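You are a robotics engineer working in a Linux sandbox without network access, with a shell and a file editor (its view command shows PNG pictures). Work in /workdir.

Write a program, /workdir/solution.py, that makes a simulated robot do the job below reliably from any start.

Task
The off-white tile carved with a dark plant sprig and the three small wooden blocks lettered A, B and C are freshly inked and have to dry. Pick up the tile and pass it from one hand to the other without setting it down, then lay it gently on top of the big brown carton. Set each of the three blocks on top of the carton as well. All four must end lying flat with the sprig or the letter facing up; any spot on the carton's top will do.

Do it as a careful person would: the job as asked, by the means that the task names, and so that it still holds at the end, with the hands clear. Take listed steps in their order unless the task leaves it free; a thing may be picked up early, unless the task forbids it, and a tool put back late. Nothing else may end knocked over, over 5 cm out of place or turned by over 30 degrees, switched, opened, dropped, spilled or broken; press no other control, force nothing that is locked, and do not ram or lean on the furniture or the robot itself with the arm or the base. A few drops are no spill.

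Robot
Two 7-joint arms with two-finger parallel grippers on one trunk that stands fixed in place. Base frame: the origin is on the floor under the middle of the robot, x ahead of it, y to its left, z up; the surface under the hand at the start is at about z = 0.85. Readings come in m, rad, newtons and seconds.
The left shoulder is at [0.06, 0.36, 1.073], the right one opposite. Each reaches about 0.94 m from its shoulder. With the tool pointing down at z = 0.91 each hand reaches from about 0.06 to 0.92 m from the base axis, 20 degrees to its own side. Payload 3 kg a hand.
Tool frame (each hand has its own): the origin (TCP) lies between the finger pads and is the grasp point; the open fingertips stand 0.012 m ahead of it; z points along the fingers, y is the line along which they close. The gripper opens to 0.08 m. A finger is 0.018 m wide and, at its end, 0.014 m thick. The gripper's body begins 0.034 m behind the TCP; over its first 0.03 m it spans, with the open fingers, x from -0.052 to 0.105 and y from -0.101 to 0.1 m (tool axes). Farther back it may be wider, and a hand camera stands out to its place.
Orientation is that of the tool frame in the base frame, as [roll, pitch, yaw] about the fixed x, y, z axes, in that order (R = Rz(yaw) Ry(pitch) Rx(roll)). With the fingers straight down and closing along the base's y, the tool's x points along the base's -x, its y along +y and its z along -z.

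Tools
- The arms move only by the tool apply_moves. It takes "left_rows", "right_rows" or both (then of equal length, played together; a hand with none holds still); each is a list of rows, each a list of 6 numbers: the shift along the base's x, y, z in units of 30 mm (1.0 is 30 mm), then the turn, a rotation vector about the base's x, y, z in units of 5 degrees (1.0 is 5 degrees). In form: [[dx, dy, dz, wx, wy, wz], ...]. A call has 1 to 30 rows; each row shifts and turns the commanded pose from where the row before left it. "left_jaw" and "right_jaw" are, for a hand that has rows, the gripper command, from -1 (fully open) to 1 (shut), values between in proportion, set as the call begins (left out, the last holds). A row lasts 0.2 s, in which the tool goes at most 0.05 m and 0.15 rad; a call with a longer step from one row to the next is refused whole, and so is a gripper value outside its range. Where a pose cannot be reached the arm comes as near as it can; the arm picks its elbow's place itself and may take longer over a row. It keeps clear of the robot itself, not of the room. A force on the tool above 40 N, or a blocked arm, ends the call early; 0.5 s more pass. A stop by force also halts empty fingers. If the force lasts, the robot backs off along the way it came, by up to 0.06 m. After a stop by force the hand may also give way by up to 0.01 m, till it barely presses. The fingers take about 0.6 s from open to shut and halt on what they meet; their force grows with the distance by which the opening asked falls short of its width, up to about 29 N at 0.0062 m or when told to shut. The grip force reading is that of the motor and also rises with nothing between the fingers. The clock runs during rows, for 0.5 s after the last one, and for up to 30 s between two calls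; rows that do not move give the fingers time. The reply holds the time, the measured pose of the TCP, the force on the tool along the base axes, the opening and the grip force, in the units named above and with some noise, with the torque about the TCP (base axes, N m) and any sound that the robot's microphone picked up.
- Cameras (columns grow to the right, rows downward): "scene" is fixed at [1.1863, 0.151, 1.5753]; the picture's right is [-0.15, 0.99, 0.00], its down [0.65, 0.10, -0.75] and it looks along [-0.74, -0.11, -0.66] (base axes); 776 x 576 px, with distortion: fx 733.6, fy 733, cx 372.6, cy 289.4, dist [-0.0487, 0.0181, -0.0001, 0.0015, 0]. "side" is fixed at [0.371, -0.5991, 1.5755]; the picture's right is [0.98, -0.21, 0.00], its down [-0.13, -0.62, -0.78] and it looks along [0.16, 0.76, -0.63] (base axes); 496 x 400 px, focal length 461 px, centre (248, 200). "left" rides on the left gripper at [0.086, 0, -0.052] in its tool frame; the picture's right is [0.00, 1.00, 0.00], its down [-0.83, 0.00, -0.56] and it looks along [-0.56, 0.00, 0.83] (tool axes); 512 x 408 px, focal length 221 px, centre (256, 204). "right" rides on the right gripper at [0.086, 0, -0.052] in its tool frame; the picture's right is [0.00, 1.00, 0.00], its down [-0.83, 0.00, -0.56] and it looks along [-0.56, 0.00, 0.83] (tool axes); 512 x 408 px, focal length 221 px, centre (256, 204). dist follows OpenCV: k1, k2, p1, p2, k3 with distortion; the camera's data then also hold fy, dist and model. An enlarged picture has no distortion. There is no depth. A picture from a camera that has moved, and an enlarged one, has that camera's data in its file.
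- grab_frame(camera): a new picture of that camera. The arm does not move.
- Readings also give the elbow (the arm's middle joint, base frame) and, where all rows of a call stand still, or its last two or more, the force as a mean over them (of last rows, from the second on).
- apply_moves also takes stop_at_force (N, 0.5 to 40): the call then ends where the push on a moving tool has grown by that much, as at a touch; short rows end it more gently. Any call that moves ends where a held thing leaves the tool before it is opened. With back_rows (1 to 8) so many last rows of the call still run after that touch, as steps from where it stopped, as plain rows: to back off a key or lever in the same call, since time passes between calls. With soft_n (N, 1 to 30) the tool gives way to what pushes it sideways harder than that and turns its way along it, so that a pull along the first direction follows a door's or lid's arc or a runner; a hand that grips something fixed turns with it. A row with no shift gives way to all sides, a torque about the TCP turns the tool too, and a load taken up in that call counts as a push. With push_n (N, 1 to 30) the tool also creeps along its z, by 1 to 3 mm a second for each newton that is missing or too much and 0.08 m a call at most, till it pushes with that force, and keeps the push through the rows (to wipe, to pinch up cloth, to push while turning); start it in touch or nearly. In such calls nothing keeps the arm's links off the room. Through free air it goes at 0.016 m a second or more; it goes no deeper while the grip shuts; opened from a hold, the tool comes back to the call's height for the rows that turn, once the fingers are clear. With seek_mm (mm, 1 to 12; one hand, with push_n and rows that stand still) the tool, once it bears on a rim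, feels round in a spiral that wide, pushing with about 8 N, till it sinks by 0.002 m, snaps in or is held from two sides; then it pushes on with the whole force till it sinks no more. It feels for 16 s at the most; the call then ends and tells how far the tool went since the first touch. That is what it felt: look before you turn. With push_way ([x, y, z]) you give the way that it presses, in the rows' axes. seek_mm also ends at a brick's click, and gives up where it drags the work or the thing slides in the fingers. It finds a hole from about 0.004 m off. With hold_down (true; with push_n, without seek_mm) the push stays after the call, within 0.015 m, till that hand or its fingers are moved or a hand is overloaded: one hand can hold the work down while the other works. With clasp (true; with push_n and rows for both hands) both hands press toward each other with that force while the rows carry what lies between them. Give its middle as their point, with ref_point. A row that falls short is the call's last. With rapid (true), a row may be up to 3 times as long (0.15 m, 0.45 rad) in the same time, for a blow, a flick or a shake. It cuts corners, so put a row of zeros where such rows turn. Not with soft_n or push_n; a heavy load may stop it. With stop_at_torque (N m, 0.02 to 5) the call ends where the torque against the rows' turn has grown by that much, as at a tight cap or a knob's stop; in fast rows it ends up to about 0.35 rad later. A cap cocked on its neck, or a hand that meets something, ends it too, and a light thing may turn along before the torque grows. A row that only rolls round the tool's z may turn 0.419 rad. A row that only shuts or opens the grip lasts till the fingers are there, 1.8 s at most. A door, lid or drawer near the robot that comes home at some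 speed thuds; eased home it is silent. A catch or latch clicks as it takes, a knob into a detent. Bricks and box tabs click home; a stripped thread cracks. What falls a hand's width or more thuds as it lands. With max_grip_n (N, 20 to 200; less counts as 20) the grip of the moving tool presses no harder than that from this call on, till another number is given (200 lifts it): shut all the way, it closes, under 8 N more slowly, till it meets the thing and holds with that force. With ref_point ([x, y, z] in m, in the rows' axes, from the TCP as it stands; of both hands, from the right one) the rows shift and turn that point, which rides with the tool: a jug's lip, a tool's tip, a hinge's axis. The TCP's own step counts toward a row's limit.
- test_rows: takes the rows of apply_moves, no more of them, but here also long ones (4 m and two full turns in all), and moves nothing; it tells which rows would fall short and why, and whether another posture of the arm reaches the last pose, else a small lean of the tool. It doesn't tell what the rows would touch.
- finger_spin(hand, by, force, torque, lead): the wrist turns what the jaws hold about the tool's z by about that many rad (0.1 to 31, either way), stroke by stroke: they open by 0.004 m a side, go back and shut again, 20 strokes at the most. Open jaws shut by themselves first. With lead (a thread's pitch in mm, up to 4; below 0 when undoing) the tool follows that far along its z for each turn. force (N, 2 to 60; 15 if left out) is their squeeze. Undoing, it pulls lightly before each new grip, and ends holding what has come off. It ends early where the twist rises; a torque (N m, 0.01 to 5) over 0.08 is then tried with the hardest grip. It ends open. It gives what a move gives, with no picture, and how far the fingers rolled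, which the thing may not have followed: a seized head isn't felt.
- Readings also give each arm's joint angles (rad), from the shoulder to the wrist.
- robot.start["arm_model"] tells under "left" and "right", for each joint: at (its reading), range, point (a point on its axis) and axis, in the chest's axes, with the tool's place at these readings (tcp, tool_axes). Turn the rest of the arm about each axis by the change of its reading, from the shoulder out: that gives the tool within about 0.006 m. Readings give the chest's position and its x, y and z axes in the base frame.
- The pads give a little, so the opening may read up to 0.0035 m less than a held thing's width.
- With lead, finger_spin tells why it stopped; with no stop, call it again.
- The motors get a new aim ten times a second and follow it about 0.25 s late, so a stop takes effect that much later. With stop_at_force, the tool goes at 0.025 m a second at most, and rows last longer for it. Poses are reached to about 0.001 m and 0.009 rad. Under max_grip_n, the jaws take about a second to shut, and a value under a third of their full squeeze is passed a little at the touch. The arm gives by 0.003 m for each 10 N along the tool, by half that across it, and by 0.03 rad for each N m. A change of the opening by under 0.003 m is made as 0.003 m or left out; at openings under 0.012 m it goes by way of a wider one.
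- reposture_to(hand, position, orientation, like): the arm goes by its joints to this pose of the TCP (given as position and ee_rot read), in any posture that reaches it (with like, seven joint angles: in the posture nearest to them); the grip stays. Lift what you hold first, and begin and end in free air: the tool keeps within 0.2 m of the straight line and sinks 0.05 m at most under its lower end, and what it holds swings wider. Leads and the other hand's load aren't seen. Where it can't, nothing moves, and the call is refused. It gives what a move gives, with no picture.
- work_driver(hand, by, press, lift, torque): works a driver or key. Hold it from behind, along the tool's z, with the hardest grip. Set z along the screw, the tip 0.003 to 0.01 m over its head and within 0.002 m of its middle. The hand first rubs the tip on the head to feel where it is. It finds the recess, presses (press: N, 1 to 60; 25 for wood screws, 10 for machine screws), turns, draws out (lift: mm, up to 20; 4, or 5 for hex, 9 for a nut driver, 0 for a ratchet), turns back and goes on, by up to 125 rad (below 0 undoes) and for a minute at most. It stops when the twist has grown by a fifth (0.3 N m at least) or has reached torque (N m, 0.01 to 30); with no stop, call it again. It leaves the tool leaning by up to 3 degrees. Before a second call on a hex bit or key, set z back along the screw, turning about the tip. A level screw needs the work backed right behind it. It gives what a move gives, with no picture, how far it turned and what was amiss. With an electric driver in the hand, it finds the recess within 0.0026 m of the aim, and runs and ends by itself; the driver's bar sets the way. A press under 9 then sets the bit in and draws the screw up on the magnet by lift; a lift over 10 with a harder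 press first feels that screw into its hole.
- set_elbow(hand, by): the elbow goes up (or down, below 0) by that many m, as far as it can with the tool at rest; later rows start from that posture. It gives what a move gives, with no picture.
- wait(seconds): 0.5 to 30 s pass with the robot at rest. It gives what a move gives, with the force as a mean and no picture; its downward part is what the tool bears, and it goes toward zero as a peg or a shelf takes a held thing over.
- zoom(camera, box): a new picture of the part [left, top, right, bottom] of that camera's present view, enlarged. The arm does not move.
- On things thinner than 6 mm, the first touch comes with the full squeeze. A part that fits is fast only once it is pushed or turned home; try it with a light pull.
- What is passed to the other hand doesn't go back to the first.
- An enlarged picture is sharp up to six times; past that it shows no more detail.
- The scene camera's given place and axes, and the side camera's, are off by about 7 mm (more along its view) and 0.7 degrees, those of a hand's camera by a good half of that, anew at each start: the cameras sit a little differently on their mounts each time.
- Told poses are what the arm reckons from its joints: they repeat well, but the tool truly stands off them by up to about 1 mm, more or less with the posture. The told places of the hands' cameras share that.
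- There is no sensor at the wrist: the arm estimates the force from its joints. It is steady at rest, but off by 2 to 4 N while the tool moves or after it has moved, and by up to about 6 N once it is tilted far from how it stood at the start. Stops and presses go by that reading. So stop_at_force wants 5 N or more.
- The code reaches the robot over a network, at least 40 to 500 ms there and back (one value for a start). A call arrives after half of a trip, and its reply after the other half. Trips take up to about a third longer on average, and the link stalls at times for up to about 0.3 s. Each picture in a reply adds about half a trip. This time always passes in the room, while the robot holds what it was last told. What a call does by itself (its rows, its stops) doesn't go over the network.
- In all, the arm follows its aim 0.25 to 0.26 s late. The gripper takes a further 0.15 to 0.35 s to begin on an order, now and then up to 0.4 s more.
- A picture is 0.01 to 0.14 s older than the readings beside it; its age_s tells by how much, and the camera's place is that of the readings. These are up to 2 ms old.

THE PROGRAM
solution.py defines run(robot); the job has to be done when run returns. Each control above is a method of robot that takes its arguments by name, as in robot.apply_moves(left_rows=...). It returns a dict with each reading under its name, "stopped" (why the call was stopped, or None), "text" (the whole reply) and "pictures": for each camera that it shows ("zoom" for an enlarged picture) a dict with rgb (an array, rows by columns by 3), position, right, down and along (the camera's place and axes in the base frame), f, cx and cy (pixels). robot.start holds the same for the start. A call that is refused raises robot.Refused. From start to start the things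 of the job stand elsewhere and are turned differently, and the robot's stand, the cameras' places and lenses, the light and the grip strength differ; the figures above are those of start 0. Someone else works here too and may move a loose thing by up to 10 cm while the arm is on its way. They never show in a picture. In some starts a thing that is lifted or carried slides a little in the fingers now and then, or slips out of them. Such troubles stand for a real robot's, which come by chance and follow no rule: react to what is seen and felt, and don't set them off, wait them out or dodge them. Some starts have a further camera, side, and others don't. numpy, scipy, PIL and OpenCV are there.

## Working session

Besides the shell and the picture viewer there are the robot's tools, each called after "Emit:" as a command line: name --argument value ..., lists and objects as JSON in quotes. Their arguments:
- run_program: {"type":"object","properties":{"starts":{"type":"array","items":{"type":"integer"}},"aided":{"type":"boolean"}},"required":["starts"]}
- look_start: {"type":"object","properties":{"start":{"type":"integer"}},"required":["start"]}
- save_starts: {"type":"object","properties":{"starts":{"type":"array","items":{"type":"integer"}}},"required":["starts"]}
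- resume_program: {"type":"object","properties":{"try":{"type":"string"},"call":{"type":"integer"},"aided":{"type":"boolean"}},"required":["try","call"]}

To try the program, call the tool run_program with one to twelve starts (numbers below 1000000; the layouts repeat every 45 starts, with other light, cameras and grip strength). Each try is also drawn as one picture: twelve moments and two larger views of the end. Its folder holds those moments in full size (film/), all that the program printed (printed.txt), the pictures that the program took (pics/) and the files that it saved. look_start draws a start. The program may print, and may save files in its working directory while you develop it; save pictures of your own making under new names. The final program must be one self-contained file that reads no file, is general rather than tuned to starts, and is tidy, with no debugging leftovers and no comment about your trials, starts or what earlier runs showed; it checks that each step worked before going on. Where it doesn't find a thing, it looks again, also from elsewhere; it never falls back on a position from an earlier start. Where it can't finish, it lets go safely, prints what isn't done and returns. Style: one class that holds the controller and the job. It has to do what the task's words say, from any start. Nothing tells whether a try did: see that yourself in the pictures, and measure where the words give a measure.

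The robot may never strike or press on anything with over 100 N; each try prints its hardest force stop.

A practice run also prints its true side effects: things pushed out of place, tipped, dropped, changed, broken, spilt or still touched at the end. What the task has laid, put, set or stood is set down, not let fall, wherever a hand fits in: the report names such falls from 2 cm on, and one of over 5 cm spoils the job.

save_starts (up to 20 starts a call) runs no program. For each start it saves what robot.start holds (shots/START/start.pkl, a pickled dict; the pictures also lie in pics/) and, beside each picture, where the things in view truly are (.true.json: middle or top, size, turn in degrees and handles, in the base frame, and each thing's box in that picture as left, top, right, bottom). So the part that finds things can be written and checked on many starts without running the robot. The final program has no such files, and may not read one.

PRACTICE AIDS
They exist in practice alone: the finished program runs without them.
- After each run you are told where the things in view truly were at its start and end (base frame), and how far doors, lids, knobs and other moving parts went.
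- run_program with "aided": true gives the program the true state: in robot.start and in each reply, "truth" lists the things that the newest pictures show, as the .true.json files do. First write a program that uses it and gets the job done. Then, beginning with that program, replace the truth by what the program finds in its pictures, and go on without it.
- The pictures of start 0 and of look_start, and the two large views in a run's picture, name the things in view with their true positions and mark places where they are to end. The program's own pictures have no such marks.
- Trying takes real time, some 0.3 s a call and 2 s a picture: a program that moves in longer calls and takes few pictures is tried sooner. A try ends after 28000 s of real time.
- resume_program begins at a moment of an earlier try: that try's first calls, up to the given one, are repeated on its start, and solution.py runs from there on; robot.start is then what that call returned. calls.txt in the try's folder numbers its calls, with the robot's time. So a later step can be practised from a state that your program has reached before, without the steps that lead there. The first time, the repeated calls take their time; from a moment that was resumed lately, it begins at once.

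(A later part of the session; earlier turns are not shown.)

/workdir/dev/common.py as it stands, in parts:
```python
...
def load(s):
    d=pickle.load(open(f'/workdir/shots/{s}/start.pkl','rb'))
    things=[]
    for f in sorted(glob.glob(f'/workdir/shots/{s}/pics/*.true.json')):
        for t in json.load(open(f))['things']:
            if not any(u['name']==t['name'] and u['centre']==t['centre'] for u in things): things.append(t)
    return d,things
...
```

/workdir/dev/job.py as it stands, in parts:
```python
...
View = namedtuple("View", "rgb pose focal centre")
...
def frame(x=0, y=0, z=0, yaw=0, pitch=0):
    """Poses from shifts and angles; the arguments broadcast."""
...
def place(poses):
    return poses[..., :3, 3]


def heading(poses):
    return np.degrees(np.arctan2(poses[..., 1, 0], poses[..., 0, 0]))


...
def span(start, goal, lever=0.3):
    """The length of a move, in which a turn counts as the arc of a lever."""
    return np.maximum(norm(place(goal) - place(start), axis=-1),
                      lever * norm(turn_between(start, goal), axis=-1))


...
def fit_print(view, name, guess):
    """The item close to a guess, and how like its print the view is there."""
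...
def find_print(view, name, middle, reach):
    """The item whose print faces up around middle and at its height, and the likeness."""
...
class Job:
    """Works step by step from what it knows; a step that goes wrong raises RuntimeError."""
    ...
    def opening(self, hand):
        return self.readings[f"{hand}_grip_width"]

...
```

```bash
cd /workdir; sed -n 780,1090p dev/job.py
```

```text
        ends = (edges[:, None] @ frame(0.024, 0, tile.size[2] / 2, np.array([90, 105]))).reshape(-1, 4, 4)
        ends = ends[footprint_gaps(ends, tile.size, self.clutter("table", ITEMS)).min(1) > 0.008]
        worth = np.array([plan.cost for plan in self.pinch_options(ends)])
        ends, worth = ends[np.isfinite(worth)], worth[np.isfinite(worth)]
        x, y = spots_on(table, 0.04, 0.04)
        vias = place(top(table) @ frame(x, y, tile.size[2] / 2))
        vias = np.vstack([place(tile.pose), vias[norm(vias - place(tile.pose), axis=1) < 0.22]])
        end, via, share = choices(np.arange(len(ends)), np.arange(len(vias)), (0, 0.5, 1))
        turn = (heading(ends)[end] - heading(tile.pose) + 90) % 180 - 90
        tracks = sequence(tile.pose, frame(*vias[via].T, heading(tile.pose) + share * turn),
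                          frame(*place(ends)[end].T, heading(tile.pose) + turn))
        shifts = norm(np.diff(place(tracks), axis=1), axis=2)
        turns = np.abs(np.c_[share, 1 - share] * np.radians(turn)[:, None])
        return tracks, worth[end] + 3 * np.hypot(shifts, 0.06 * turns).sum(1)

    def track_gaps(self, tracks, boxes):
        """For each track and box, by how much the sliding tile stays clear of the box."""
        size = SIZES["tile"]
        wanted = np.minimum(0.008, footprint_gaps(tracks[0, 0], size, boxes) - 0.002)
        return np.min([footprint_gaps(poses, size, boxes) for leg in (0, 1)
                       for poses in between(tracks[:, leg], tracks[:, leg + 1], 10)], 0) - wanted

    def slide_tile(self):
        """Press two fingertips on the tile's blank margins and slide it to the table's edge."""
        self.rest("right")
        blocks = {name: self.things.pop(name) for name in BLOCKS if self.lies_on(name, "table")}
        try:
            tracks, cost = self.slide_tracks()
        finally:
            self.things.update(blocks)
        if not len(tracks):
            raise RuntimeError("no place at the table's edge to pinch the tile")
        gaps = self.track_gaps(tracks, [*blocks.values(), *self.clutter("table", ITEMS)])
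        blocked = gaps[:, :len(blocks)] < 0
        cost = cost + 0.5 * np.exp(-gaps.clip(0) / 0.01).sum(1) + 10 * blocked.sum(1)
        cost[gaps[:, len(blocks):].min(1) < 0] = np.inf
        best = np.argsort(cost)[:20]
        if blocked[best[0]].any():
            lane = [Box(poses[0], SIZES["tile"]) for leg in (0, 1)
                    for poses in between(tracks[best[:1], leg], tracks[best[:1], leg + 1], 6)]
            return self.pick_block([name for name, hit in zip(blocks, blocked[best[0]]) if hit], lane)
        track, yaw, tilt = choices(best[~blocked[best].any(1)], (0, 180, 90, -90), (0, 20))
        press = tracks[track] @ (frame(z=0.019, yaw=yaw, pitch=tilt) @ DOWN)[:, None]
        steps = np.concatenate([frame(z=HOVER) @ press[:, :1], press, frame(z=HOVER) @ press[:, 2:]], 1)
        opening = np.where(yaw % 180, 0.08, 0.064)
        plan = self.plan("left", steps, opening, cost[track] + (yaw % 180 > 0) + tilt / 20, touch="tile")
        steps = self.approach("left", "tile", plan.route, plan.steps, opening[plan.choice], "left")
        if steps is None:
            return
        self.touch_down("left", steps[1], 0.005)
        rise = place(self.aims["left"])[2] - place(steps[1])[2]
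        stopped = self.follow("left", frame(z=rise) @ plan.steps[2:4], 0.014, push_n=10)
        self.things["tile"] = Box(plan.steps[3] @ inv(steps[1]) @ self.things["tile"].pose, SIZES["tile"])
        if stopped:
            raise RuntimeError(f"the tile didn't slide: {stopped}")
        self.move("left", plan.steps[4:])
        if not self.notice(self.snap("left"), ["tile"]):
            self.locate("left", "tile")

    def pick_tile(self):
        """Pinch the tile with the right hand if it overhangs enough, or else slide it there."""
        plan, = self.pinch_options(self.things["tile"].pose[None])
        if np.isinf(plan.cost):
            return self.slide_tile()
        self.rest("left")
        plan = self.plan("right", plan.steps[None], PINCH_OPENING, touch="tile", room=0.004)
        steps = self.approach("right", "tile", [*plan.route, plan.steps[1]], plan.steps, PINCH_OPENING, "left")
        if steps is None:
            return
        self.feel("right", steps[2])
        self.grip("right", "tile", SIZES["tile"][2])
        self.passed = False
        self.move("right", steps[3:])

    def taking_steps(self, tiles, givers):
        """The left hand's ways to take each tile at the end away from its giver, and their costs."""
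        skews = np.array([-15, 0, 15])
        grips = pinches(tiles, skews)
        apart = norm(place(grips) - place(givers)[:, None], axis=-1) > 0.08
        extra = np.where(apart, 0.03 * np.abs(np.tile(skews, 2)), np.inf)
        return sequence(grips @ frame(z=-0.06), grips).reshape(-1, 2, 4, 4), extra.ravel()

    def hand_over(self):
        """Bring the tile over the table, where the left hand takes it from the right."""
        givers = frame(*choices((0.32, 0.38, 0.44), (-0.04, 0.03, 0.1), (1.05, 1.12), (-15, 0, 15))) @ LEVEL
        tiles = givers @ self.loads["right"][1]
        beyond = np.maximum(gap(place(tiles), self.things["table"], 2) + 0.1, 0)
        givings = self.options("right", givers[:, None], SIZES["tile"][2], 10 * beyond)
        steps, extra = self.taking_steps(tiles, givers)
        extra += np.repeat([plan.cost for plan in givings], len(steps) // len(givers))
        taking = self.plan("left", steps, PINCH_OPENING, extra, touch="tile", ahead=True)
        self.move("right", givings[taking.choice * len(givers) // len(steps)].route)
        self.locate("left", "tile")
        steps, extra = self.taking_steps(self.things["tile"].pose[None], self.aims["right"][None])
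        plan = self.plan("left", steps, PINCH_OPENING, extra, touch="tile")
        self.move("left", plan.route, opening=PINCH_OPENING)
        self.feel("left", plan.steps[1])
        self.grip("left", "tile", SIZES["tile"][2])
        self.release("right", PINCH_OPENING)
        self.back_off("right")
        self.command("left", [[0] * 6])
        self.passed = True

    def plan_laying(self, hand, support):
        """Plan to lay the held tile over the edge of a top, with the lower finger just outside."""
        box, hold = self.things[support], self.loads[hand][1]
        edges = box.pose @ rim(box.size, 0.035, 0.07)
        edge, skew = choices(np.arange(len(edges)), (-25, -15, 0, 15, 25))
        tools = frame(z=SIZES["tile"][2] / 2, yaw=skew) @ LEVEL @ inv(frame(*place(hold)))
        inset = -apply(tools, [[-0.009, 0, 0.012], [0.009, 0, 0.012]])[..., 0].max(1) - 0.009
        tools = edges[edge] @ frame(inset) @ tools
        free = footprint_gaps(tools @ hold, SIZES["tile"], self.clutter(support, ["tile"])).min(1) > 0.02
        inside = -gap(place(tools @ hold), box, 2)
        extra = np.where(free & (inside > 0.012), 0.04 * np.abs(skew), np.inf)
        steps = sequence(frame(z=0.04) @ tools, tools, tools @ frame(z=-0.04))
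        plans = self.options(hand, steps, PINCH_OPENING, extra, room=0.003)
        for plan in sorted(plans, key=lambda plan: plan.cost)[:12]:
            if np.isfinite(plan.cost):
                if support == "table":
                    return plan
                steps, extra = self.pushing_steps(plan.steps[1] @ hold)
                cost, _ = self.rate(hand, steps, 0.0, 0, joints=plan.joints)
                if np.isfinite(cost + extra).any():
                    return plan
        raise RuntimeError(f"no place to lay the tile on the {support}")

    def lay_down(self, hand, plan):
        self.move(hand, plan.route)
        self.touch_down(hand, plan.steps[1], 0.008)
        self.release(hand, PINCH_OPENING)
        self.move(hand, plan.steps[2:], 0.01)

    def lay_tile(self):
        """Lay the tile on the carton with the left hand, while the right hand's camera watches."""
        self.look_at_carton("right")
        self.move("left", self.plan_laying("left", "carton").route)
        if not self.notice(self.check_carton(self.snap("right")), ["tile"]):
            self.locate("right", "tile")
        self.lay_down("left", self.plan_laying("left", "carton"))
        self.settle("tile", "carton")
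        if not self.notice(self.snap("right"), ["tile"]):
            self.locate("right", "tile")

    def settle(self, name, support):
        """Note that an item now lies flat on a top."""
        x, y, _ = place(self.things[name].pose)
        z = place(top(self.things[support]))[2] + SIZES[name][2] / 2
        self.things[name] = Box(frame(x, y, z, heading(self.things[name].pose)), SIZES[name])

    def pushing_steps(self, tile):
        """Ways to push the tile onto the carton with shut fingertips, and their costs."""
        yaw, pitch, way = choices((0, 90, 180, -90), (20, 30), np.arange(0.01, 0.08, 0.007))
        half = np.where(yaw % 180, SIZES["tile"][1], SIZES["tile"][0]) / 2
        along = tile @ frame(yaw=yaw)
        touching = along @ frame(-half - 0.009, 0, 0.0145, 0, pitch) @ LEVEL
        forward = frame(*(along[:, :3, 0] * way[:, None]).T)
        behind = frame(*(along[:, :3, 0] * -0.02).T)
        corners = apply(forward @ tile, place(rim(SIZES["tile"], 0.03)))
        margin = -gap(corners, self.things["carton"], 2).max(1)
        free = footprint_gaps(forward @ tile, SIZES["tile"], self.clutter("carton", ["tile"])).min(1) > 0.005
        extra = np.where(free & (margin > 0.002), 150 * np.maximum(0.014 - margin, 0) + way, np.inf)
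        return sequence(behind @ touching, forward @ touching, behind @ touching), extra

    def push_tile_in(self):
        steps, extra = self.pushing_steps(self.things["tile"].pose)
        self.command("left", [[0] * 6], opening=0)
        plan = self.plan("left", steps, 0.0, extra, touch="tile")
        self.move("left", plan.route, 0.02)
        self.feel("left", plan.steps[1])
        self.move("left", plan.steps[2:], 0.02)
        if not self.notice(self.snap("right"), ["tile"]):
            self.locate("right", "tile")

    # ------------------------------------------------------------ the blocks

    def plan_setting(self, hand, name, hold, opening, lane, **terms):
        """The best plan to set a block on the carton or, given a lane to keep free, on the table."""
        support = "carton" if lane is None else "table"
        box = self.things[support]
        x, y = spots_on(box, 0.03 if lane is None else 0.04, 0.045)
        spots = place(top(box) @ frame(x, y, SIZES[name][2] / 2))
        free = np.min([gap(spots, other, 2) for other in self.clutter(support, [name]) + (lane or [])], 0)
        reach = cdist(spots, [model["point"][1] for model in self.models.values()])
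        reach = reach[:, list(self.models).index(hand)] if lane is None else reach.max(1)
        price = (np.where(free > 0.037, 60 * np.maximum(0.06 - free, 0), np.inf) + 3 * reach
                 + 30 * np.maximum(0.065 + gap(spots, box, 2), 0))
        nearest = np.argsort(np.where(np.isfinite(price), reach, np.inf))[:4]
        spot, yaw = choices(np.union1d(np.argsort(price)[:8], nearest), np.arange(0, 360, 30))
        tools = frame(*spots[spot].T, yaw) @ inv(hold)
        steps = sequence(frame(z=0.045) @ tools, tools)
        return min(self.options(hand, steps, opening, price[spot], touch=name, **terms), key=lambda plan: plan.cost)

    def grasp_options(self, hand, name):
        """For each lean of the hand, its best plan to grip a block by two sides."""
        leans = (0, 15, -15, 30)
        tilt, yaw = choices(leans, (0, 90, 180, -90))
        grips = self.things[name].pose @ frame(z=0.0055, yaw=yaw, pitch=tilt) @ DOWN
        opening = np.where(yaw % 180, SIZES[name][0], SIZES[name][1]) + 0.022
        plans = self.options(hand, sequence(frame(z=HOVER) @ grips, grips, frame(z=HOVER) @ grips), opening,
                             0.03 * np.abs(tilt), touch=name, ahead=True)
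        best = [min(plans[4 * i:4 * i + 4], key=lambda plan: plan.cost) for i in range(len(leans))]
        return [(plan, opening[plan.choice]) for plan in best if np.isfinite(plan.cost)]

    def pick_block(self, names, lane=None):
        """Move one of the blocks to the carton, to where both hands reach it, or out of a lane."""
        grasps = sorted(((hand, name, *option) for name in names for hand in OTHER
                         for option in self.grasp_options(hand, name)), key=lambda grasp: grasp[2].cost)
        for keep_free in ([None, []] if lane is None else [lane]):
            for hand, name, plan, opening in grasps:
                hold = inv(plan.steps[1]) @ self.things[name].pose
                if self.plan_setting(hand, name, hold, opening, keep_free, joints=plan.joints, ahead=True).cost < 9:
                    return self.move_block(hand, name, plan.steps, opening, keep_free)
        raise RuntimeError(f"no way to move {' or '.join(names)}")

    def move_block(self, hand, name, steps, opening, lane):
        self.rest(OTHER[hand])
        plan = self.plan(hand, steps[None], opening, touch=name)
        steps = self.approach(hand, name, plan.route, steps, opening, hand)
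        if steps is None:
            return
        self.move(hand, [frame(z=0.03) @ steps[1]], 0.02)
        self.feel(hand, steps[1])
        self.grip(hand, name, opening - 0.022)
        self.move(hand, steps[2:])
        self.set_block(hand, lane)

    def set_block(self, hand, lane):
        name, hold = self.loads[hand]
        opening = self.opening(hand) + 0.022
        plan = self.plan_setting(hand, name, hold, opening, lane)
        if np.isinf(plan.cost):
            raise RuntimeError(f"no place to set {name} down")
        self.move(hand, plan.route)
        self.touch_down(hand, plan.steps[1], 0.015)
        self.release(hand, opening)
        self.settle(name, "carton" if lane is None else "table")
        self.move(hand, plan.steps[:1], 0.02)
        if not self.notice(self.snap(hand), [name]):
            self.locate(hand, name)

    # ------------------------------------------------------------ the job

    def undone(self):
        return [name for name in ITEMS if not self.lies_on(name, "carton") or self.margin(name) < 0
                or name == "tile" and not self.passed]

    def inspect(self):
        """Look over the carton with both hands clear of it."""
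        self.rest("left")
        seen = self.notice(self.look_at_carton("right"), ITEMS)
        for name in ITEMS:
            if name not in seen:
                self.locate("right", name)

    def step(self):
        """Do what is next, and tell whether anything is left to do."""
        carrying = {name: hand for hand, (name, _) in self.loads.items()}
        blocks = [name for name in BLOCKS if self.lies_on(name, "table")]
        if "tile" in carrying:
            self.hand_over() if carrying["tile"] == "right" else self.lay_tile()
        elif carrying:
            self.set_block(*carrying.values(), [] if self.lies_on("tile", "table") else None)
        elif self.lies_on("tile", "table"):
            self.pick_tile()
        elif self.lies_on("tile", "carton") and self.margin("tile") < 0:
            self.push_tile_in()
        elif blocks:
            self.pick_block(blocks)
        elif all(name in self.things for name in ITEMS):
            self.inspect()
            return bool(self.undone())
        else:
            raise RuntimeError("not every item is to be seen")
        return True

    def let_go(self, hand):
        """Put what a hand still holds back on the table, and bring the hand to rest."""
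        if hand in self.loads and self.loads[hand][0] == "tile":
            self.lay_down(hand, self.plan_laying(hand, "table"))
        elif hand in self.loads:
            self.set_block(hand, [])
        self.rest(hand)

    def work(self):
        troubles, stale = 0, True
        for _ in range(50):
            try:
                if stale and not self.loads:
                    self.survey()
                    stale = False
                if not self.step():
                    break
            except (RuntimeError, self.robot.Refused) as trouble:
                print(f"Trouble: {trouble}")
                troubles, stale = troubles + 1, True
                for hand in OTHER:
                    if place(self.tool(hand))[2] < CARTON_TOP + 0.04:
                        self.back_off(hand)
                if troubles == 8:
                    break
        for hand in OTHER:
            try:
                self.let_go(hand)
            except (RuntimeError, self.robot.Refused) as trouble:
                print(f"Trouble: {trouble}")
        undone = self.undone() if "carton" in self.things else ITEMS
        print(f"Not on the carton as asked: {', '.join(undone)}" if undone else "All four lie on the carton.")


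def run(robot):
    Job(robot).work()
```

```bash
cd /workdir; cat dev/mock.py; cat dev/common.py; cat dev/sheet.py
```

```text
import sys,time,os
os.environ['OMP_NUM_THREADS']='1'; os.environ['OPENBLAS_NUM_THREADS']='1'
import numpy as np
from common import load
import types,collections
src=open('/workdir/dev/job.py').read()
src=src.replace("            fine &= (slack > ","            WHY(hand,legs,leg,fine,slack,least<=limit,names,angles,model)\n            fine &= (slack > ")
job=types.ModuleType('job'); sys.modules['job']=job; exec(compile(src,'job.py','exec'),job.__dict__)
from job import *
why=collections.deque(maxlen=14)
def WHY(hand,legs,leg,fine,slack,hit,names,q,model):
    names=list(names)+['arm']; c=collections.Counter()
    for i in range(len(slack)):
        if slack[i]<=0.05 or not fine[i]: c['q%d'%(1+np.argmin(np.abs(q[i][:,None]-model['range']).min(1)-0.365*(np.arange(7)==3)))]+=1
        elif hit[i].any(): b,k=np.argwhere(hit[i])[0]; c[f'{names[k]}{k if names[k]=="fixed" else ""}:{b}']+=1
        else: c['ok']+=1
    why.append(f'{hand} {leg}/{legs} {dict(c)}')
job.WHY=WHY
np.set_printoptions(precision=3,suppress=True,linewidth=200)
class Refused(Exception): pass
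class Fake:
    Refused=Refused
    def __init__(s,d): s.start=d; s.r={k:v for k,v in d.items() if k!='pictures'}; s.t=0; s.slack=9; s.calls=0
    def apply_moves(s,**k):
        s.calls+=1
        for h in OTHER:
            if h+'_rows' not in k: continue
            m=s.J.models[h]; q=np.array([s.r[h+'_joint angles']],float)
            if h not in s.aim: s.aim[h]=s.J.tool(h)
            a=s.aim[h].copy()
            assert len(k[h+'_rows'])<=30
            for row in k[h+'_rows']:
                row=np.array(row,float); assert norm(row[:3])*0.03<=0.05 and norm(row[3:])*np.radians(5)<=0.15
                a[:3,3]+=row[:3]*0.03; a[:3,:3]=Rotation.from_rotvec(row[3:]*np.radians(5)).as_matrix()@a[:3,:3]
                q,e=solve(m,q,a[None]); s.t+=0.2
                s.slack=min(s.slack,np.abs(q[0][:,None]-m['range']).min())
            s.t+=0.8
            T=chain(m,q)[0][0]; s.aim[h]=T if e[0]>0.002 else a
            s.r=dict(s.r); s.r[h+'_joint angles']=q[0]; s.r[h+'_position']=place(T); s.r[h+'_ee_rot']=Rotation.from_matrix(T[:3,:3]).as_euler('xyz')
            if h+'_jaw' in k: s.r[h+'_grip_width']=max((1-k[h+'_jaw'])*0.04,s.inside.get(h,0))
        s.r['stopped']=None
        return s.r
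TAB={17:(0.72,-0.088,-45),21:(0.72,-0.088,-45),27:(0.72,-0.088,-45),29:(0.72,-0.018,-45)}
def truth(s):
    d,T=load(s); g=lambda n:[t for t in T if t['name']==n]
    B=lambda t,n: Box(frame(*t['centre'],t['yaw']),SIZES[n])
    th={'carton':B(g('stock carton')[0],'carton'),'tile':B(g('lino block')[0],'tile')}
    for n,t in zip(BLOCKS,g('type block')): th[n]=B(t,n)
    if s in TAB: x,y,a=TAB[s]
    else:
        a=0
        if g('edition book'): c=g('edition book')[0]['centre']; x,y=c[0]+0.22,c[1]+0.18
        else: x,y=0.62,0
    tb=th['table']=Box(frame(x,y,0.425,a),SIZES['table'])
    th['book']=Box(tb.pose@frame(-0.22,-0.18,0.434),SIZES['book'])
    return d,th,[Box(tb.pose@frame(-0.01,-0.16,0.425),np.array([0.16,0.195,0.005]))]
class M(Job):
    def survey(s):
        for hand, lookouts in LOOKOUTS.items():
            s.rest(OTHER[hand])
            for lookout in lookouts: s.travel(hand, with_lens_at(*lookout)[None])
            s.rest(hand)
        if not s.things: s.things=dict(s.th); s.sheets=s.sh
        table=s.things['table']
        s.keep_out = Box(table.pose @ frame(0, table.size[1] / 2 + 0.35, 0.5), np.array([0.66, 0.2, 2.0]))
    def snap(s,h): s.robot.t+=0.5; return View(None,s.tool(h)@frame(*LENS),0,0)
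    def notice(s,v,names): return list(names)
    def check_carton(s,v): return v
    def touch_down(s,h,goal,early): s.move(h,[goal],0.01)
    def grip(s,h,n,w): s.robot.inside[h]=w; super().grip(h,n,w); s.log.append(f'{h[0]}:{n}'+(f'({heading(s.aims[h]@inv(LEVEL)):.0f})' if n=='tile' else ''))
    def release(s,h,o): s.robot.inside[h]=0; super().release(h,o)
    def feel(s,h,goal):
        if s.opening(h)<0.002:
            d=place(goal)-place(s.aims[h]); d*=1-0.02/norm(d); s.things['tile']=Box(frame(*d)@s.things['tile'].pose,SIZES['tile']); s.log.append(f'push{s.margin("tile")*1000:.0f}')
        super().feel(h,goal)
    def lay_down(s,h,p): super().lay_down(h,p); s.log.append(f'lay({heading(s.aims[h]@inv(LEVEL)):.0f},{-s.margin("tile")*1000:.0f})')
    def slide_tile(s): s.log.append('slide'); super().slide_tile()
    def set_block(s,h,lane):
        if len(s.log)>22: raise RuntimeError('loop')
        super().set_block(h,lane); s.log.append('>c' if lane is None else '>t')
job.find_mount=lambda *a: np.zeros(3)
def one(s,verbose=False):
    d,th,sh=truth(s); rb=Fake(d); rb.aim={}; rb.inside={}; J=M(rb); rb.J=J; J.th=th; J.sh=sh; J.log=[]
    out=[]; job.print=(lambda *a: out.append(' '.join(map(str,a))))
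    t0=time.time()
    if verbose:
        J.survey()
        while True:
            t1=time.time()
            try: more=J.step()
            except RuntimeError as e: print(e,J.log,J.joints('left'),J.joints('right')); print('\n'.join(why)); break
            if verbose>1: print(J.log[-3:],round(time.time()-t1,1),round(rb.t),J.joints('left'),J.joints('right'))
            if not more: break
    else: J.work()
    return f'{s} cpu {time.time()-t0:.0f} sim {rb.t:.0f} calls {rb.calls} slack {rb.slack:.2f} '+' '.join(J.log)+' | '+'; '.join(dict.fromkeys(o[:60] for o in out))
if __name__=='__main__':
    if sys.argv[1]=='v': [print(one(int(a),1)) for a in sys.argv[2:]]
    else:
        from multiprocessing import Pool
        L=range(45) if sys.argv[1]=='all' else list(map(int,sys.argv[1:]))
        with Pool(2) as p:
            for r in p.imap(one,L): print(r,flush=True)
import pickle,json,glob,numpy as np,cv2
def load(s):
    d=pickle.load(open(f'/workdir/shots/{s}/start.pkl','rb'))
    things=[]
    for f in sorted(glob.glob(f'/workdir/shots/{s}/pics/*.true.json')):
        for t in json.load(open(f))['things']:
            if not any(u['name']==t['name'] and u['centre']==t['centre'] for u in things): things.append(t)
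    return d,things
def project(p,P):
    P=np.asarray(P,float); d=P-p['position']
    x=d@p['right']; y=d@p['down']; z=d@p['along']
    z=np.maximum(z,1e-6); x=x/z; y=y/z
    if 'dist' in p and p['dist'] is not None:
        k1,k2,p1,p2,k3=p['dist']; r=x*x+y*y; g=1+k1*r+k2*r*r+k3*r**3
        x,y=x*g+2*p1*x*y+p2*(r+2*x*x), y*g+p1*(r+2*y*y)+2*p2*x*y
    return np.stack([p['cx']+p['f']*x,p['cy']+p.get('fy',p['f'])*y],-1)
def ortho(p,z,x0,x1,y0,y1,res):
    X,Y=np.meshgrid(np.arange(x1,x0,-res),np.arange(y1,y0,-res),indexing='ij')
    uv=project(p,np.stack([X,Y,np.full_like(X,z)],-1)).astype(np.float32)
    return cv2.remap(p['rgb'],uv[...,0],uv[...,1],cv2.INTER_LINEAR)
def grid(im,x0,x1,y0,y1,res,step=0.1):
    im=im.copy()
    for x in np.arange(np.ceil(x0/step)*step,x1,step):
        r=int(round((x1-x)/res)); im[r:r+1,::3]=(0,255,255); cv2.putText(im,f'{x:.1f}',(2,r-2),0,0.4,(255,255,0),1)
    for y in np.arange(np.ceil(y0/step)*step,y1,step):
        c=int(round((y1-y)/res)); im[::3,c:c+1]=(0,255,255); cv2.putText(im,f'{y:.1f}',(c+2,12),0,0.4,(255,255,0),1)
    return im
def aligned(p,c,yaw,w,h,res):
    ex=np.array([np.cos(yaw),np.sin(yaw),0]); ey=np.array([-np.sin(yaw),np.cos(yaw),0])
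    gx=(np.arange(w)-(w-1)/2)*res; gy=(np.arange(h)-(h-1)/2)*res
    uv=project(p,np.array(c)+gx[None,:,None]*ex-gy[:,None,None]*ey).astype(np.float32)
    return cv2.remap(p['rgb'],uv[...,0],uv[...,1],cv2.INTER_CUBIC)
import sys,glob,cv2,numpy as np
d=sys.argv[1]; pats=sys.argv[2:] or ['*']
fs=sorted(f for p in pats for f in glob.glob(f'{d}/pics/{p}.png') if '/000_' not in f)
ims=[]
for f in fs:
    im=cv2.resize(cv2.imread(f),(480,376),interpolation=cv2.INTER_AREA); cv2.putText(im,f.split('/')[-1][:-4],(4,18),0,0.6,(0,255,255),2); ims.append(im)
n=min(4,len(ims))
while len(ims)%n: ims.append(np.zeros_like(ims[0]))
cv2.imwrite('/workdir/dev/o.png',np.vstack([np.hstack(ims[i:i+n]) for i in range(0,len(ims),n)]))
```

```bash
cd /workdir; cat > dev/tail.py <<'EOF'


# ---- DEBUG TAIL
def _wrap(name):
    inner = getattr(Job, name)
    def outer(self, *a, **k):
        print(f"[{self.readings['time']:.0f}] {name} {[x for x in a if isinstance(x, (str, float))]}")
        return inner(self, *a, **k)
    setattr(Job, name, outer)
for _n in "survey slide_tile pick_tile hand_over lay_tile push_tile_in move_block set_block inspect locate".split():
    _wrap(_n)
def _fmt(p):
    return f"({p[0,3]:.4f},{p[1,3]:.4f},{p[2,3]:.4f},{heading(p):.1f})"
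_cmd = Job.command
def _command(self, hand, rows, opening=None, **o):
    try:
        return _cmd(self, hand, rows, opening, **o)
    finally:
        r = self.readings
        if r["stopped"] or o or (opening is not None and len(rows) == 1):
            print(f"    {hand} {o} open={opening} -> w={self.opening(hand):.4f} at {np.round(r[hand+'_position'],4)} F={np.round(r[hand+'_ft_force'],1)} stop={r['stopped']}")
Job.command = _command
_notice = Job.notice
def _n2(self, view, names):
    old = {n: self.things[n].pose for n in names}
    seen = _notice(self, view, names)
    print("    notice " + "; ".join(f"{n} " + (f"{_fmt(self.things[n].pose)} d={1000*span(old[n], self.things[n].pose, 0.06):.0f} L={fit_print(view, n, self.things[n])[1]:.2f}" if n in seen else "unseen") for n in names))
    return seen
Job.notice = _n2
_survey = Job.survey
def _s2(self):
    _survey(self)
    print("    " + "; ".join(f"{n} {_fmt(b.pose)}" for n, b in self.things.items()))
Job.survey = _s2
_cc = Job.check_carton
def _c2(self, view):
    v = _cc(self, view)
    print("    carton " + _fmt(self.things["carton"].pose))
    return v
Job.check_carton = _c2
EOF
cat > dev/mk.sh <<'EOF'
cat /workdir/dev/job.py /workdir/dev/tail.py > /workdir/solution.py
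EOF
sh dev/mk.sh; python -c "import ast;ast.parse(open('solution.py').read())"
```

```text
(no output)
```

Emit:
run_program --starts '[0]'

```text
start 0: the program ran to its end; ended at 179 s after 97 calls; force stops 0; side effects: none; picture: runs/007_start0/film.png
truly, at the start (base frame, m): lino block middle [0.42, 0.078, 0.856], turned -144.0 degrees; stock carton middle [0.731, -0.126, 0.95], turned 94.0 degrees; type block middle [0.615, 0.217, 0.862], turned 10.0 degrees; type block middle [0.606, 0.325, 0.862], turned -59.0 degrees; type block middle [0.462, 0.301, 0.862], turned -128.0 degrees; etching paper middle [0.61, -0.11, 0.85], its own corners [[0.535, -0.205, 0.85], [0.685, -0.205, 0.85], [0.685, -0.015, 0.85], [0.535, -0.015, 0.85]], 100% lying open; edition book middle [0.4, -0.13, 0.859], turned 0.0 degrees; etching paper middle [0.42, -0.11, 0.85], its own corners [[0.345, -0.205, 0.85], [0.495, -0.205, 0.85], [0.495, -0.015, 0.85], [0.345, -0.015, 0.85]], 100% lying open
truly, at the end (base frame, m): lino block middle [0.316, 0.066, 0.856], turned -64.0 degrees; stock carton middle [0.731, -0.126, 0.95], turned 94.0 degrees; type block middle [0.615, 0.217, 0.862], turned 10.0 degrees; type block middle [0.606, 0.325, 0.862], turned -59.0 degrees; type block middle [0.462, 0.301, 0.862], turned -128.0 degrees
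truly, parts that move: paper table etching paper drawer slides from 0 (shut) to 381 (open) mm: 0 at the start, 0 to 0 on the way, 0 at the end; paper table blotters drawer slides from 0 (shut) to 381 (open) mm: 0 at the start, 0 to 0 on the way, 0 at the end; paper table white mounts drawer slides from 0 (shut) to 381 (open) mm: 0 at the start, 0 to 0 on the way, 0 at the end; paper table cream mounts drawer slides from 0 (shut) to 381 (open) mm: 0 at the start, 0 to 0 on the way, 0 at the end
.8); A (0.6122,0.2168,0.8615,9.4); B (0.6031,0.3253,0.8615,-59.3); C (0.4590,0.3010,0.8615,-129.5)
[44] pick_tile []
[44] slide_tile []
    notice tile unseen; A unseen; B unseen; C unseen
    left {'stop_at_force': 6} open=None -> w=0.0640 at [0.4166 0.0784 0.8744] F=[ 0.5 -1.1  0.6] stop=stopped in row 8 (left hand): the force on the tool changed by as much as was asked; the commanded pose now lies on the row's line, as far along as the tool got
    left {'push_n': 10} open=None -> w=0.0638 at [0.3135 0.0329 0.8742] F=[ 1.5  1.1 10. ] stop=None
    notice tile (0.3143,0.0355,0.8560,-75.4) d=3 L=0.76
[68] pick_tile []
    notice tile (0.3143,0.0355,0.8560,-75.4) d=0 L=0.88; A (0.6122,0.2168,0.8615,9.4) d=0 L=0.91; B (0.6031,0.3253,0.8615,-59.3) d=0 L=0.93; C (0.4590,0.3010,0.8615,-129.5) d=0 L=0.93
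    right {'stop_at_force': 10} open=None -> w=0.0440 at [0.2623 0.0312 0.8548] F=[-4.8  5.6 -2.4] stop=None
    right {} open=0 -> w=0.0118 at [0.2625 0.0313 0.8555] F=[-5.2  5.8  0.6] stop=None
[85] hand_over []
[88] locate ['left', 'tile']
    notice tile unseen
    notice tile unseen
    notice tile unseen
Trouble: tile isn't where it should be
[97] hand_over []
[98] locate ['left', 'tile']
    notice tile unseen
    notice tile unseen
    notice tile unseen
Trouble: tile isn't where it should be
[107] hand_over []
[108] locate ['left', 'tile']
    notice tile unseen
    notice tile unseen
    notice tile unseen
Trouble: tile isn't where it should be
[117] hand_over []
[118] locate ['left', 'tile']
    notice tile unseen
    notice tile unseen
    notice tile unseen
Trouble: tile isn't where it should be
[127] hand_over []
[128] locate ['left', 'tile']
    notice tile unseen
    notice tile unseen
    notice tile unseen
Trouble: tile isn't where it should be
[137] hand_over []
[139] locate ['left', 'tile']
    notice tile unseen
    notice tile unseen
    notice tile unseen
Trouble: tile isn't where it should be
[149] hand_over []
[150] locate ['left', 'tile']
    notice tile unseen
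    notice tile unseen
    notice tile unseen
Trouble: tile isn't where it should be
    right {'stop_at_force': 6} open=None -> w=0.0118 at [0.2642 0.0511 0.856 ] F=[-2.7  7.2  2.3] stop=stopped in row 8 (right hand): the force on the tool changed by as much as was asked; the commanded pose now lies on the row's line, as far along as the tool got
    right {} open=0.044 -> w=0.0438 at [0.2642 0.051  0.856 ] F=[-2.7  7.4  2.3] stop=None
Not on the carton as asked: tile, A, B, C
```

```bash
cd /workdir; head -3 runs/007_start0/printed.txt; ls runs/007_start0/pics | grep png | head -40 | tr '\n' ' '; python - <<'EOF'
import glob,cv2,numpy as np
fs=sorted(f for f in glob.glob('runs/007_start0/pics/*.png') if '/000_' not in f)[:12]
ims=[]
for f in fs:
    im=cv2.resize(cv2.imread(f),(480,376),interpolation=cv2.INTER_AREA); cv2.putText(im,f.split('/')[-1][:-4],(4,18),0,0.6,(0,255,255),2); ims.append(im)
cv2.imwrite('dev/o.png',np.vstack([np.hstack(ims[i:i+4]) for i in range(0,12,4)]))
EOF
```

```text
[0] survey []
    carton (0.7335,-0.1286,0.9500,-86.0); book (0.4008,-0.1314,0.8590,0.3); table (0.6177,0.0485,0.4250,0.2); tile (0.4163,0.0781,0.8560,-143.4); A (0.6124,0.2168,0.8615,9.4); B (0.6032,0.3253,0.8615,-59.6); C (0.4587,0.3008,0.8615,-128.7)
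[13] pick_tile []
000_left.png 000_right.png 000_scene.png 000_side.png 003_right.png 006_right.png 008_left.png 010_left.png 013_left.png 016_left.png 021_right.png 023_right.png 026_left.png 028_left.png 030_left.png 033_left.png 041_left.png 046_left.png 054_left.png 056_left.png 059_left.png 062_left.png 065_left.png 067_left.png 071_left.png 073_left.png 075_left.png 079_left.png 081_left.png 084_left.png 087_left.png 090_left.png 092_left.png 096_left.png 098_left.png 101_left.png 105_left.png 107_left.png 110_left.png 
```

View /workdir/dev/o.png

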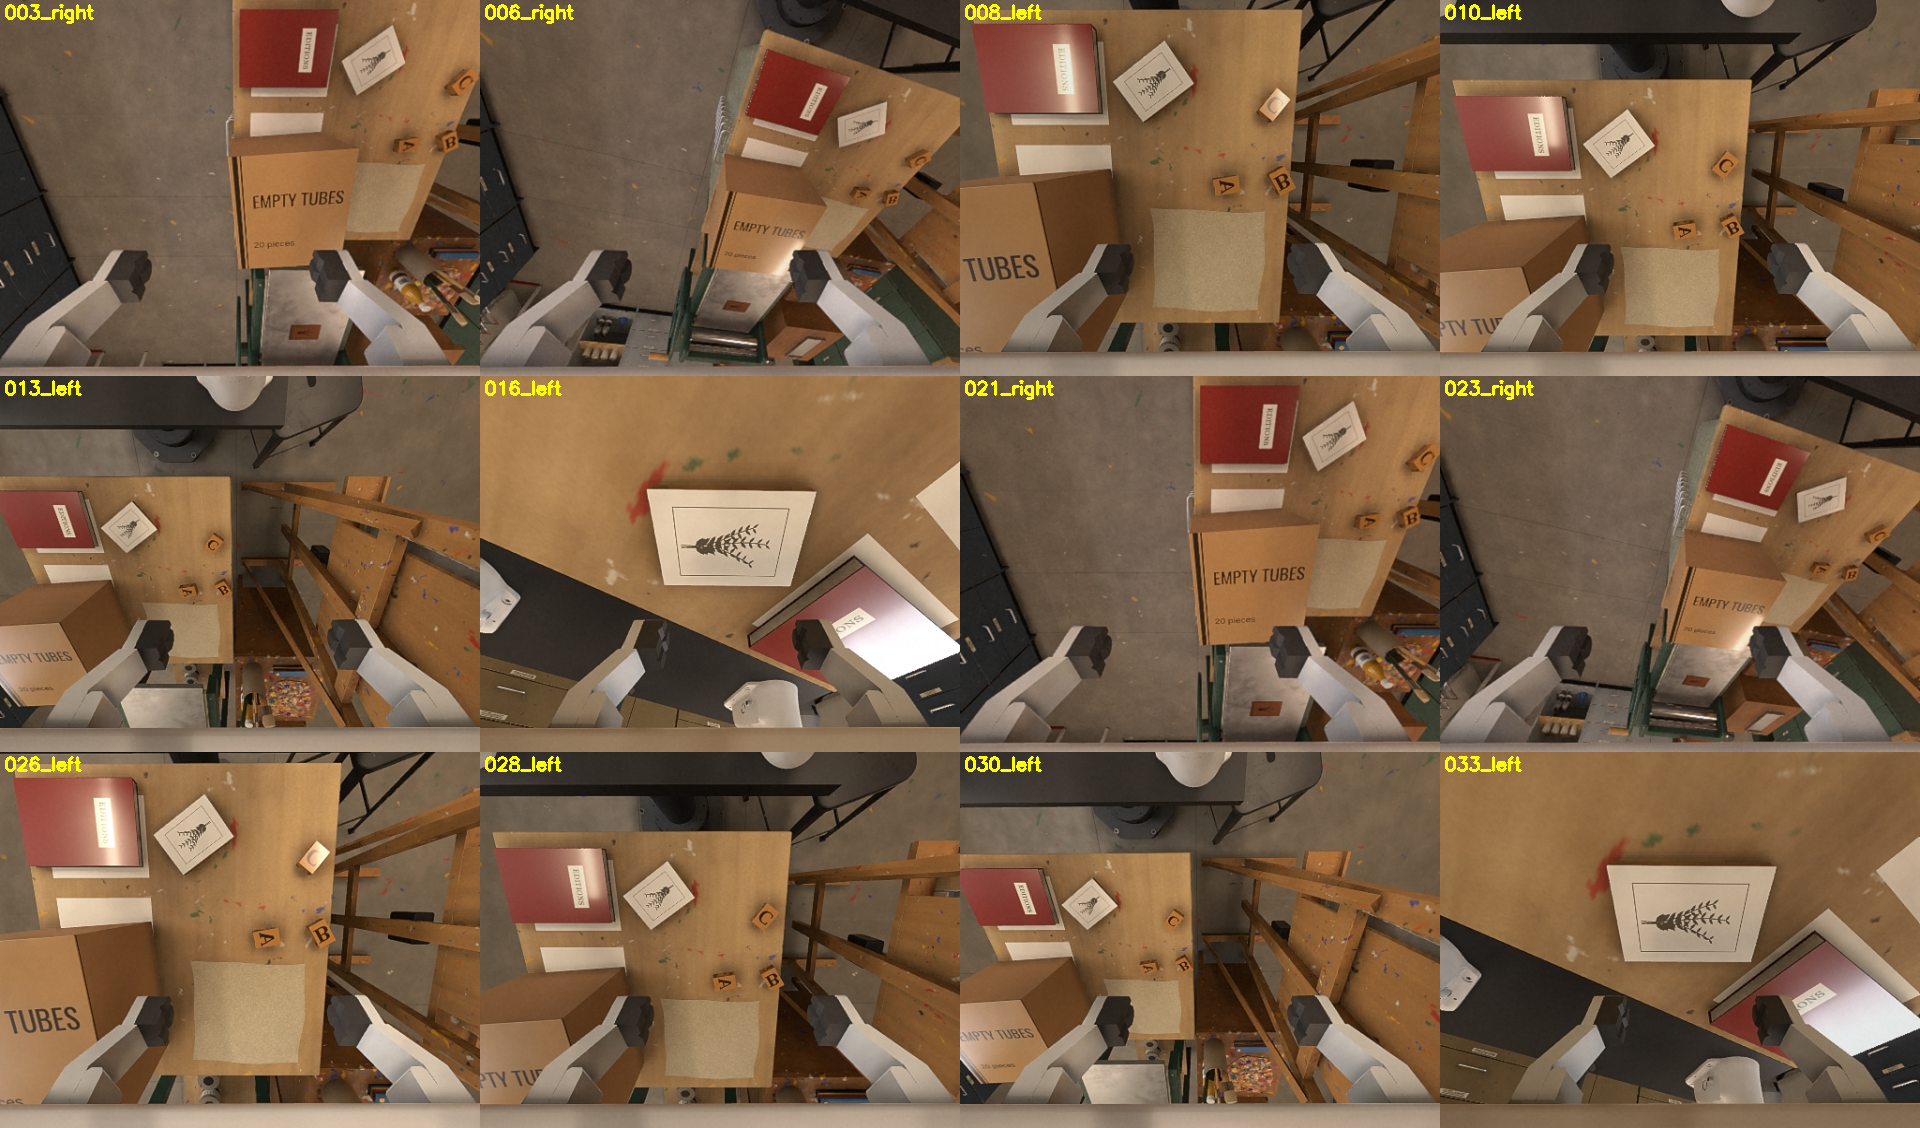

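```bash
cd /workdir; cat runs/007_start0/pics/016_left.json; echo; python - <<'EOF'
import glob,cv2,numpy as np
fs=sorted(f for f in glob.glob('runs/007_start0/pics/*.png') if '/000_' not in f)[12:20]
ims=[]
for f in fs:
    im=cv2.resize(cv2.imread(f),(480,376),interpolation=cv2.INTER_AREA); cv2.putText(im,f.split('/')[-1][:-4],(4,18),0,0.6,(0,255,255),2); ims.append(im)
cv2.imwrite('dev/o.png',np.vstack([np.hstack(ims[i:i+4]) for i in range(0,8,4)]))
EOF
head -50 runs/007_start0/calls.txt | cut -c1-150 | tail -22
```

```text
{"position": [0.4859, 0.13, 1.0079], "right": [0.5959, -0.8031, -0.0001], "down": [-0.6618, -0.4912, 0.5663], "along": [-0.4548, -0.3374, -0.8242], "f": 220.7, "cx": 256.0, "cy": 204.0, "age_s": 0.037}
29 59.2 s apply_moves
30 65.6 s apply_moves
31 67.1 s apply_moves
32 68.1 s apply_moves
33 68.2 s grab_frame
34 72.0 s apply_moves
35 78.7 s apply_moves
36 78.8 s grab_frame
37 81.6 s apply_moves
38 83.0 s apply_moves
39 85.0 s apply_moves
40 87.6 s apply_moves
41 90.9 s apply_moves
42 91.0 s grab_frame
43 93.4 s apply_moves
44 93.5 s grab_frame
45 96.6 s apply_moves
46 96.7 s grab_frame
47 98.0 s apply_moves
48 101.0 s apply_moves
49 101.2 s grab_frame
50 103.5 s apply_moves
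```

View /workdir/dev/o.png

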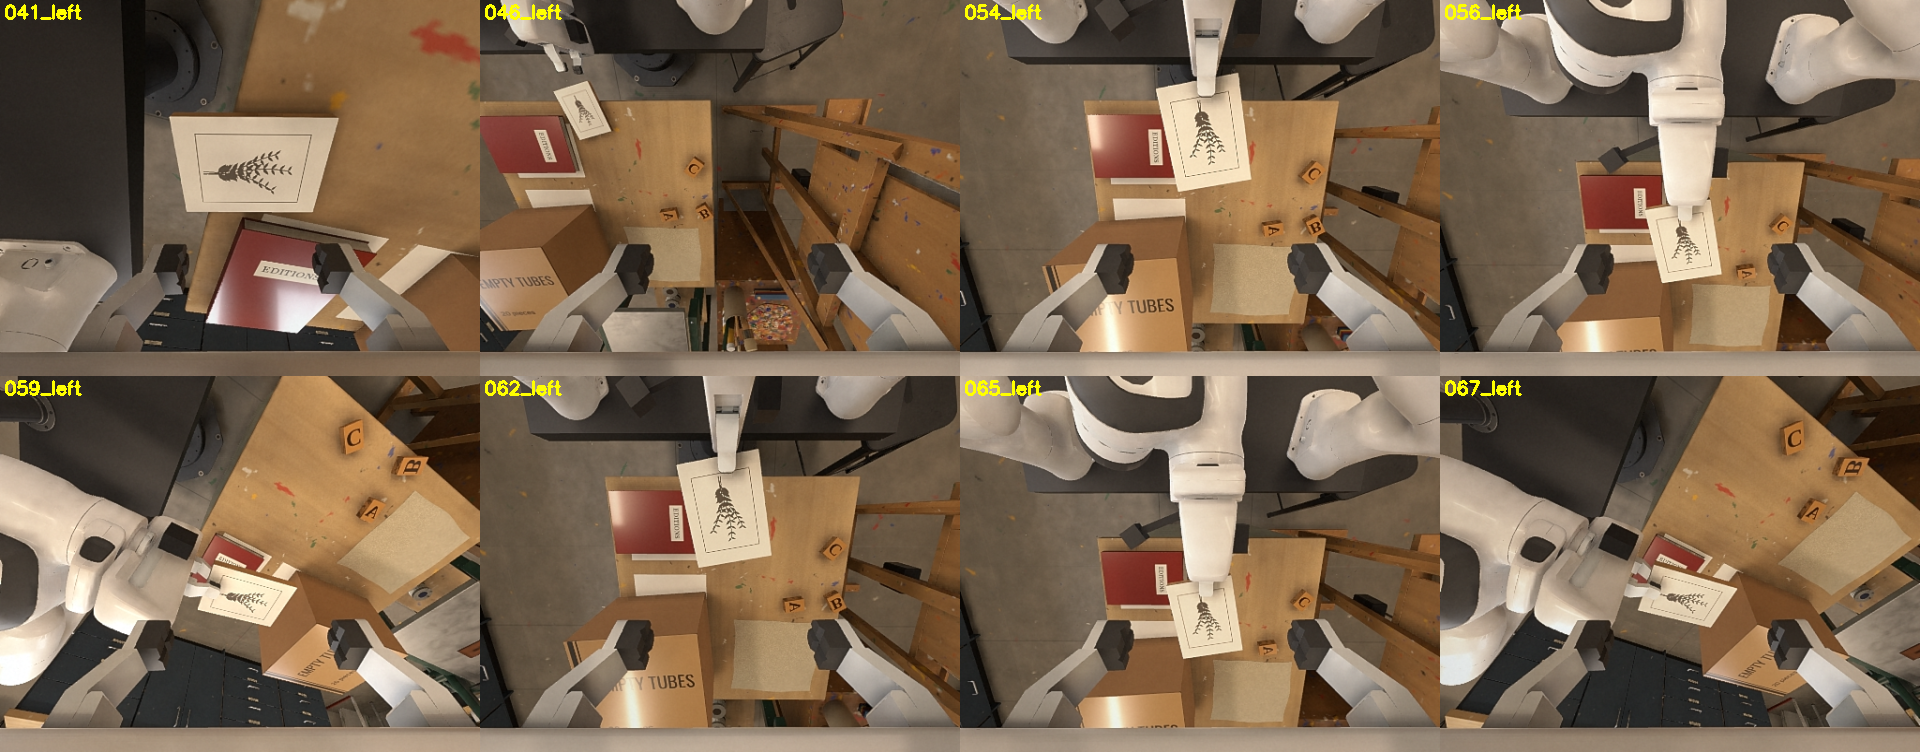

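```bash
cd /workdir/dev; cat > t13.py <<'EOF'
import json,cv2,numpy as np,sys
from common import load
import job
from job import *
class R: pass
def views(run,s):
    d,_=load(s%45); r=R(); r.start=d
    J=Job(r)
    def get(n):
        j=json.load(open(f'{run}/pics/{n}.json')); j['rgb']=cv2.imread(f'{run}/pics/{n}.png')[...,::-1]
        h=n.split('_')[1]
        C=np.transpose([j[a] for a in ('right','down','along')]); Ct=np.transpose([[0,1,0],[-0.83,0,-0.56],[-0.56,0,0.83]])
        pose=frame(*(j['position']+C@Ct.T@J.mounts[h])); pose[:3,:3]=C
        return View(j['rgb'].astype(np.float32),pose,j['f'],np.array([j['cx'],j['cy']]))
    return get
if __name__=='__main__':
  get=views('/workdir/runs/007_start0',0)
  for n,m in [('003_right',(0.42,0.078,0.862)),('006_right',(0.42,0.078,0.862)),('008_left',(0.42,0.078,0.862)),('013_left',(0.42,0.078,0.862)),('016_left',(0.42,0.078,0.862)),('041_left',(0.314,0.035,0.862)),('046_left',(0.314,0.035,0.862)),('054_left',(0.37,0.03,1.056)),('056_left',(0.37,0.03,1.056)),('059_left',(0.37,0.03,1.056))]:
    v=get(n); b,l=find_print(v,'tile',np.array(m),0.12)
    b2,l2=find_print(v,'tile',np.array([0.62,0.2,0.862]),0.1)
    b3,l3=find_print(v,'tile',np.array([0.7,-0.13,1.062]),0.1)
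    b4,l4=find_print(v,'tile',np.array([0.4,-0.16,0.862]),0.08)
    print(n,np.round(place(b.pose),4),round(heading(b.pose),1),round(l,2),'false',round(l2,2),round(l3,2),round(l4,2))
EOF
python t13.py
```

```text
003_right [0.4229 0.0754 0.856 ] -143.8 0.86 false 0.55 0.44 0.25
006_right [0.4239 0.0763 0.856 ] -143.5 0.87 false 0.59 0.54 0.36
008_left [0.4166 0.078  0.856 ] -144.0 0.81 false 0.4 0.42 0.33
013_left [0.4162 0.0782 0.856 ] -143.6 0.85 false 0.29 0.53 0.4
016_left [0.4181 0.0784 0.856 ] -144.2 0.75 false 0.31 0.0 0.35
041_left [0.3143 0.0353 0.856 ] -75.0 0.77 false 0.2 0.0 0.4
046_left [0.3115 0.0353 0.856 ] -74.6 0.88 false 0.26 0.57 0.32
054_left [0.3632 0.0301 1.05  ] -75.4 0.49 false 0.55 0.43 0.43
056_left [0.4018 0.0322 1.05  ] -75.2 0.57 false 0.59 0.43 0.39
059_left [ 0.3984 -0.0257  1.05  ] -74.5 0.48 false 0.31 0.42 0.55
```

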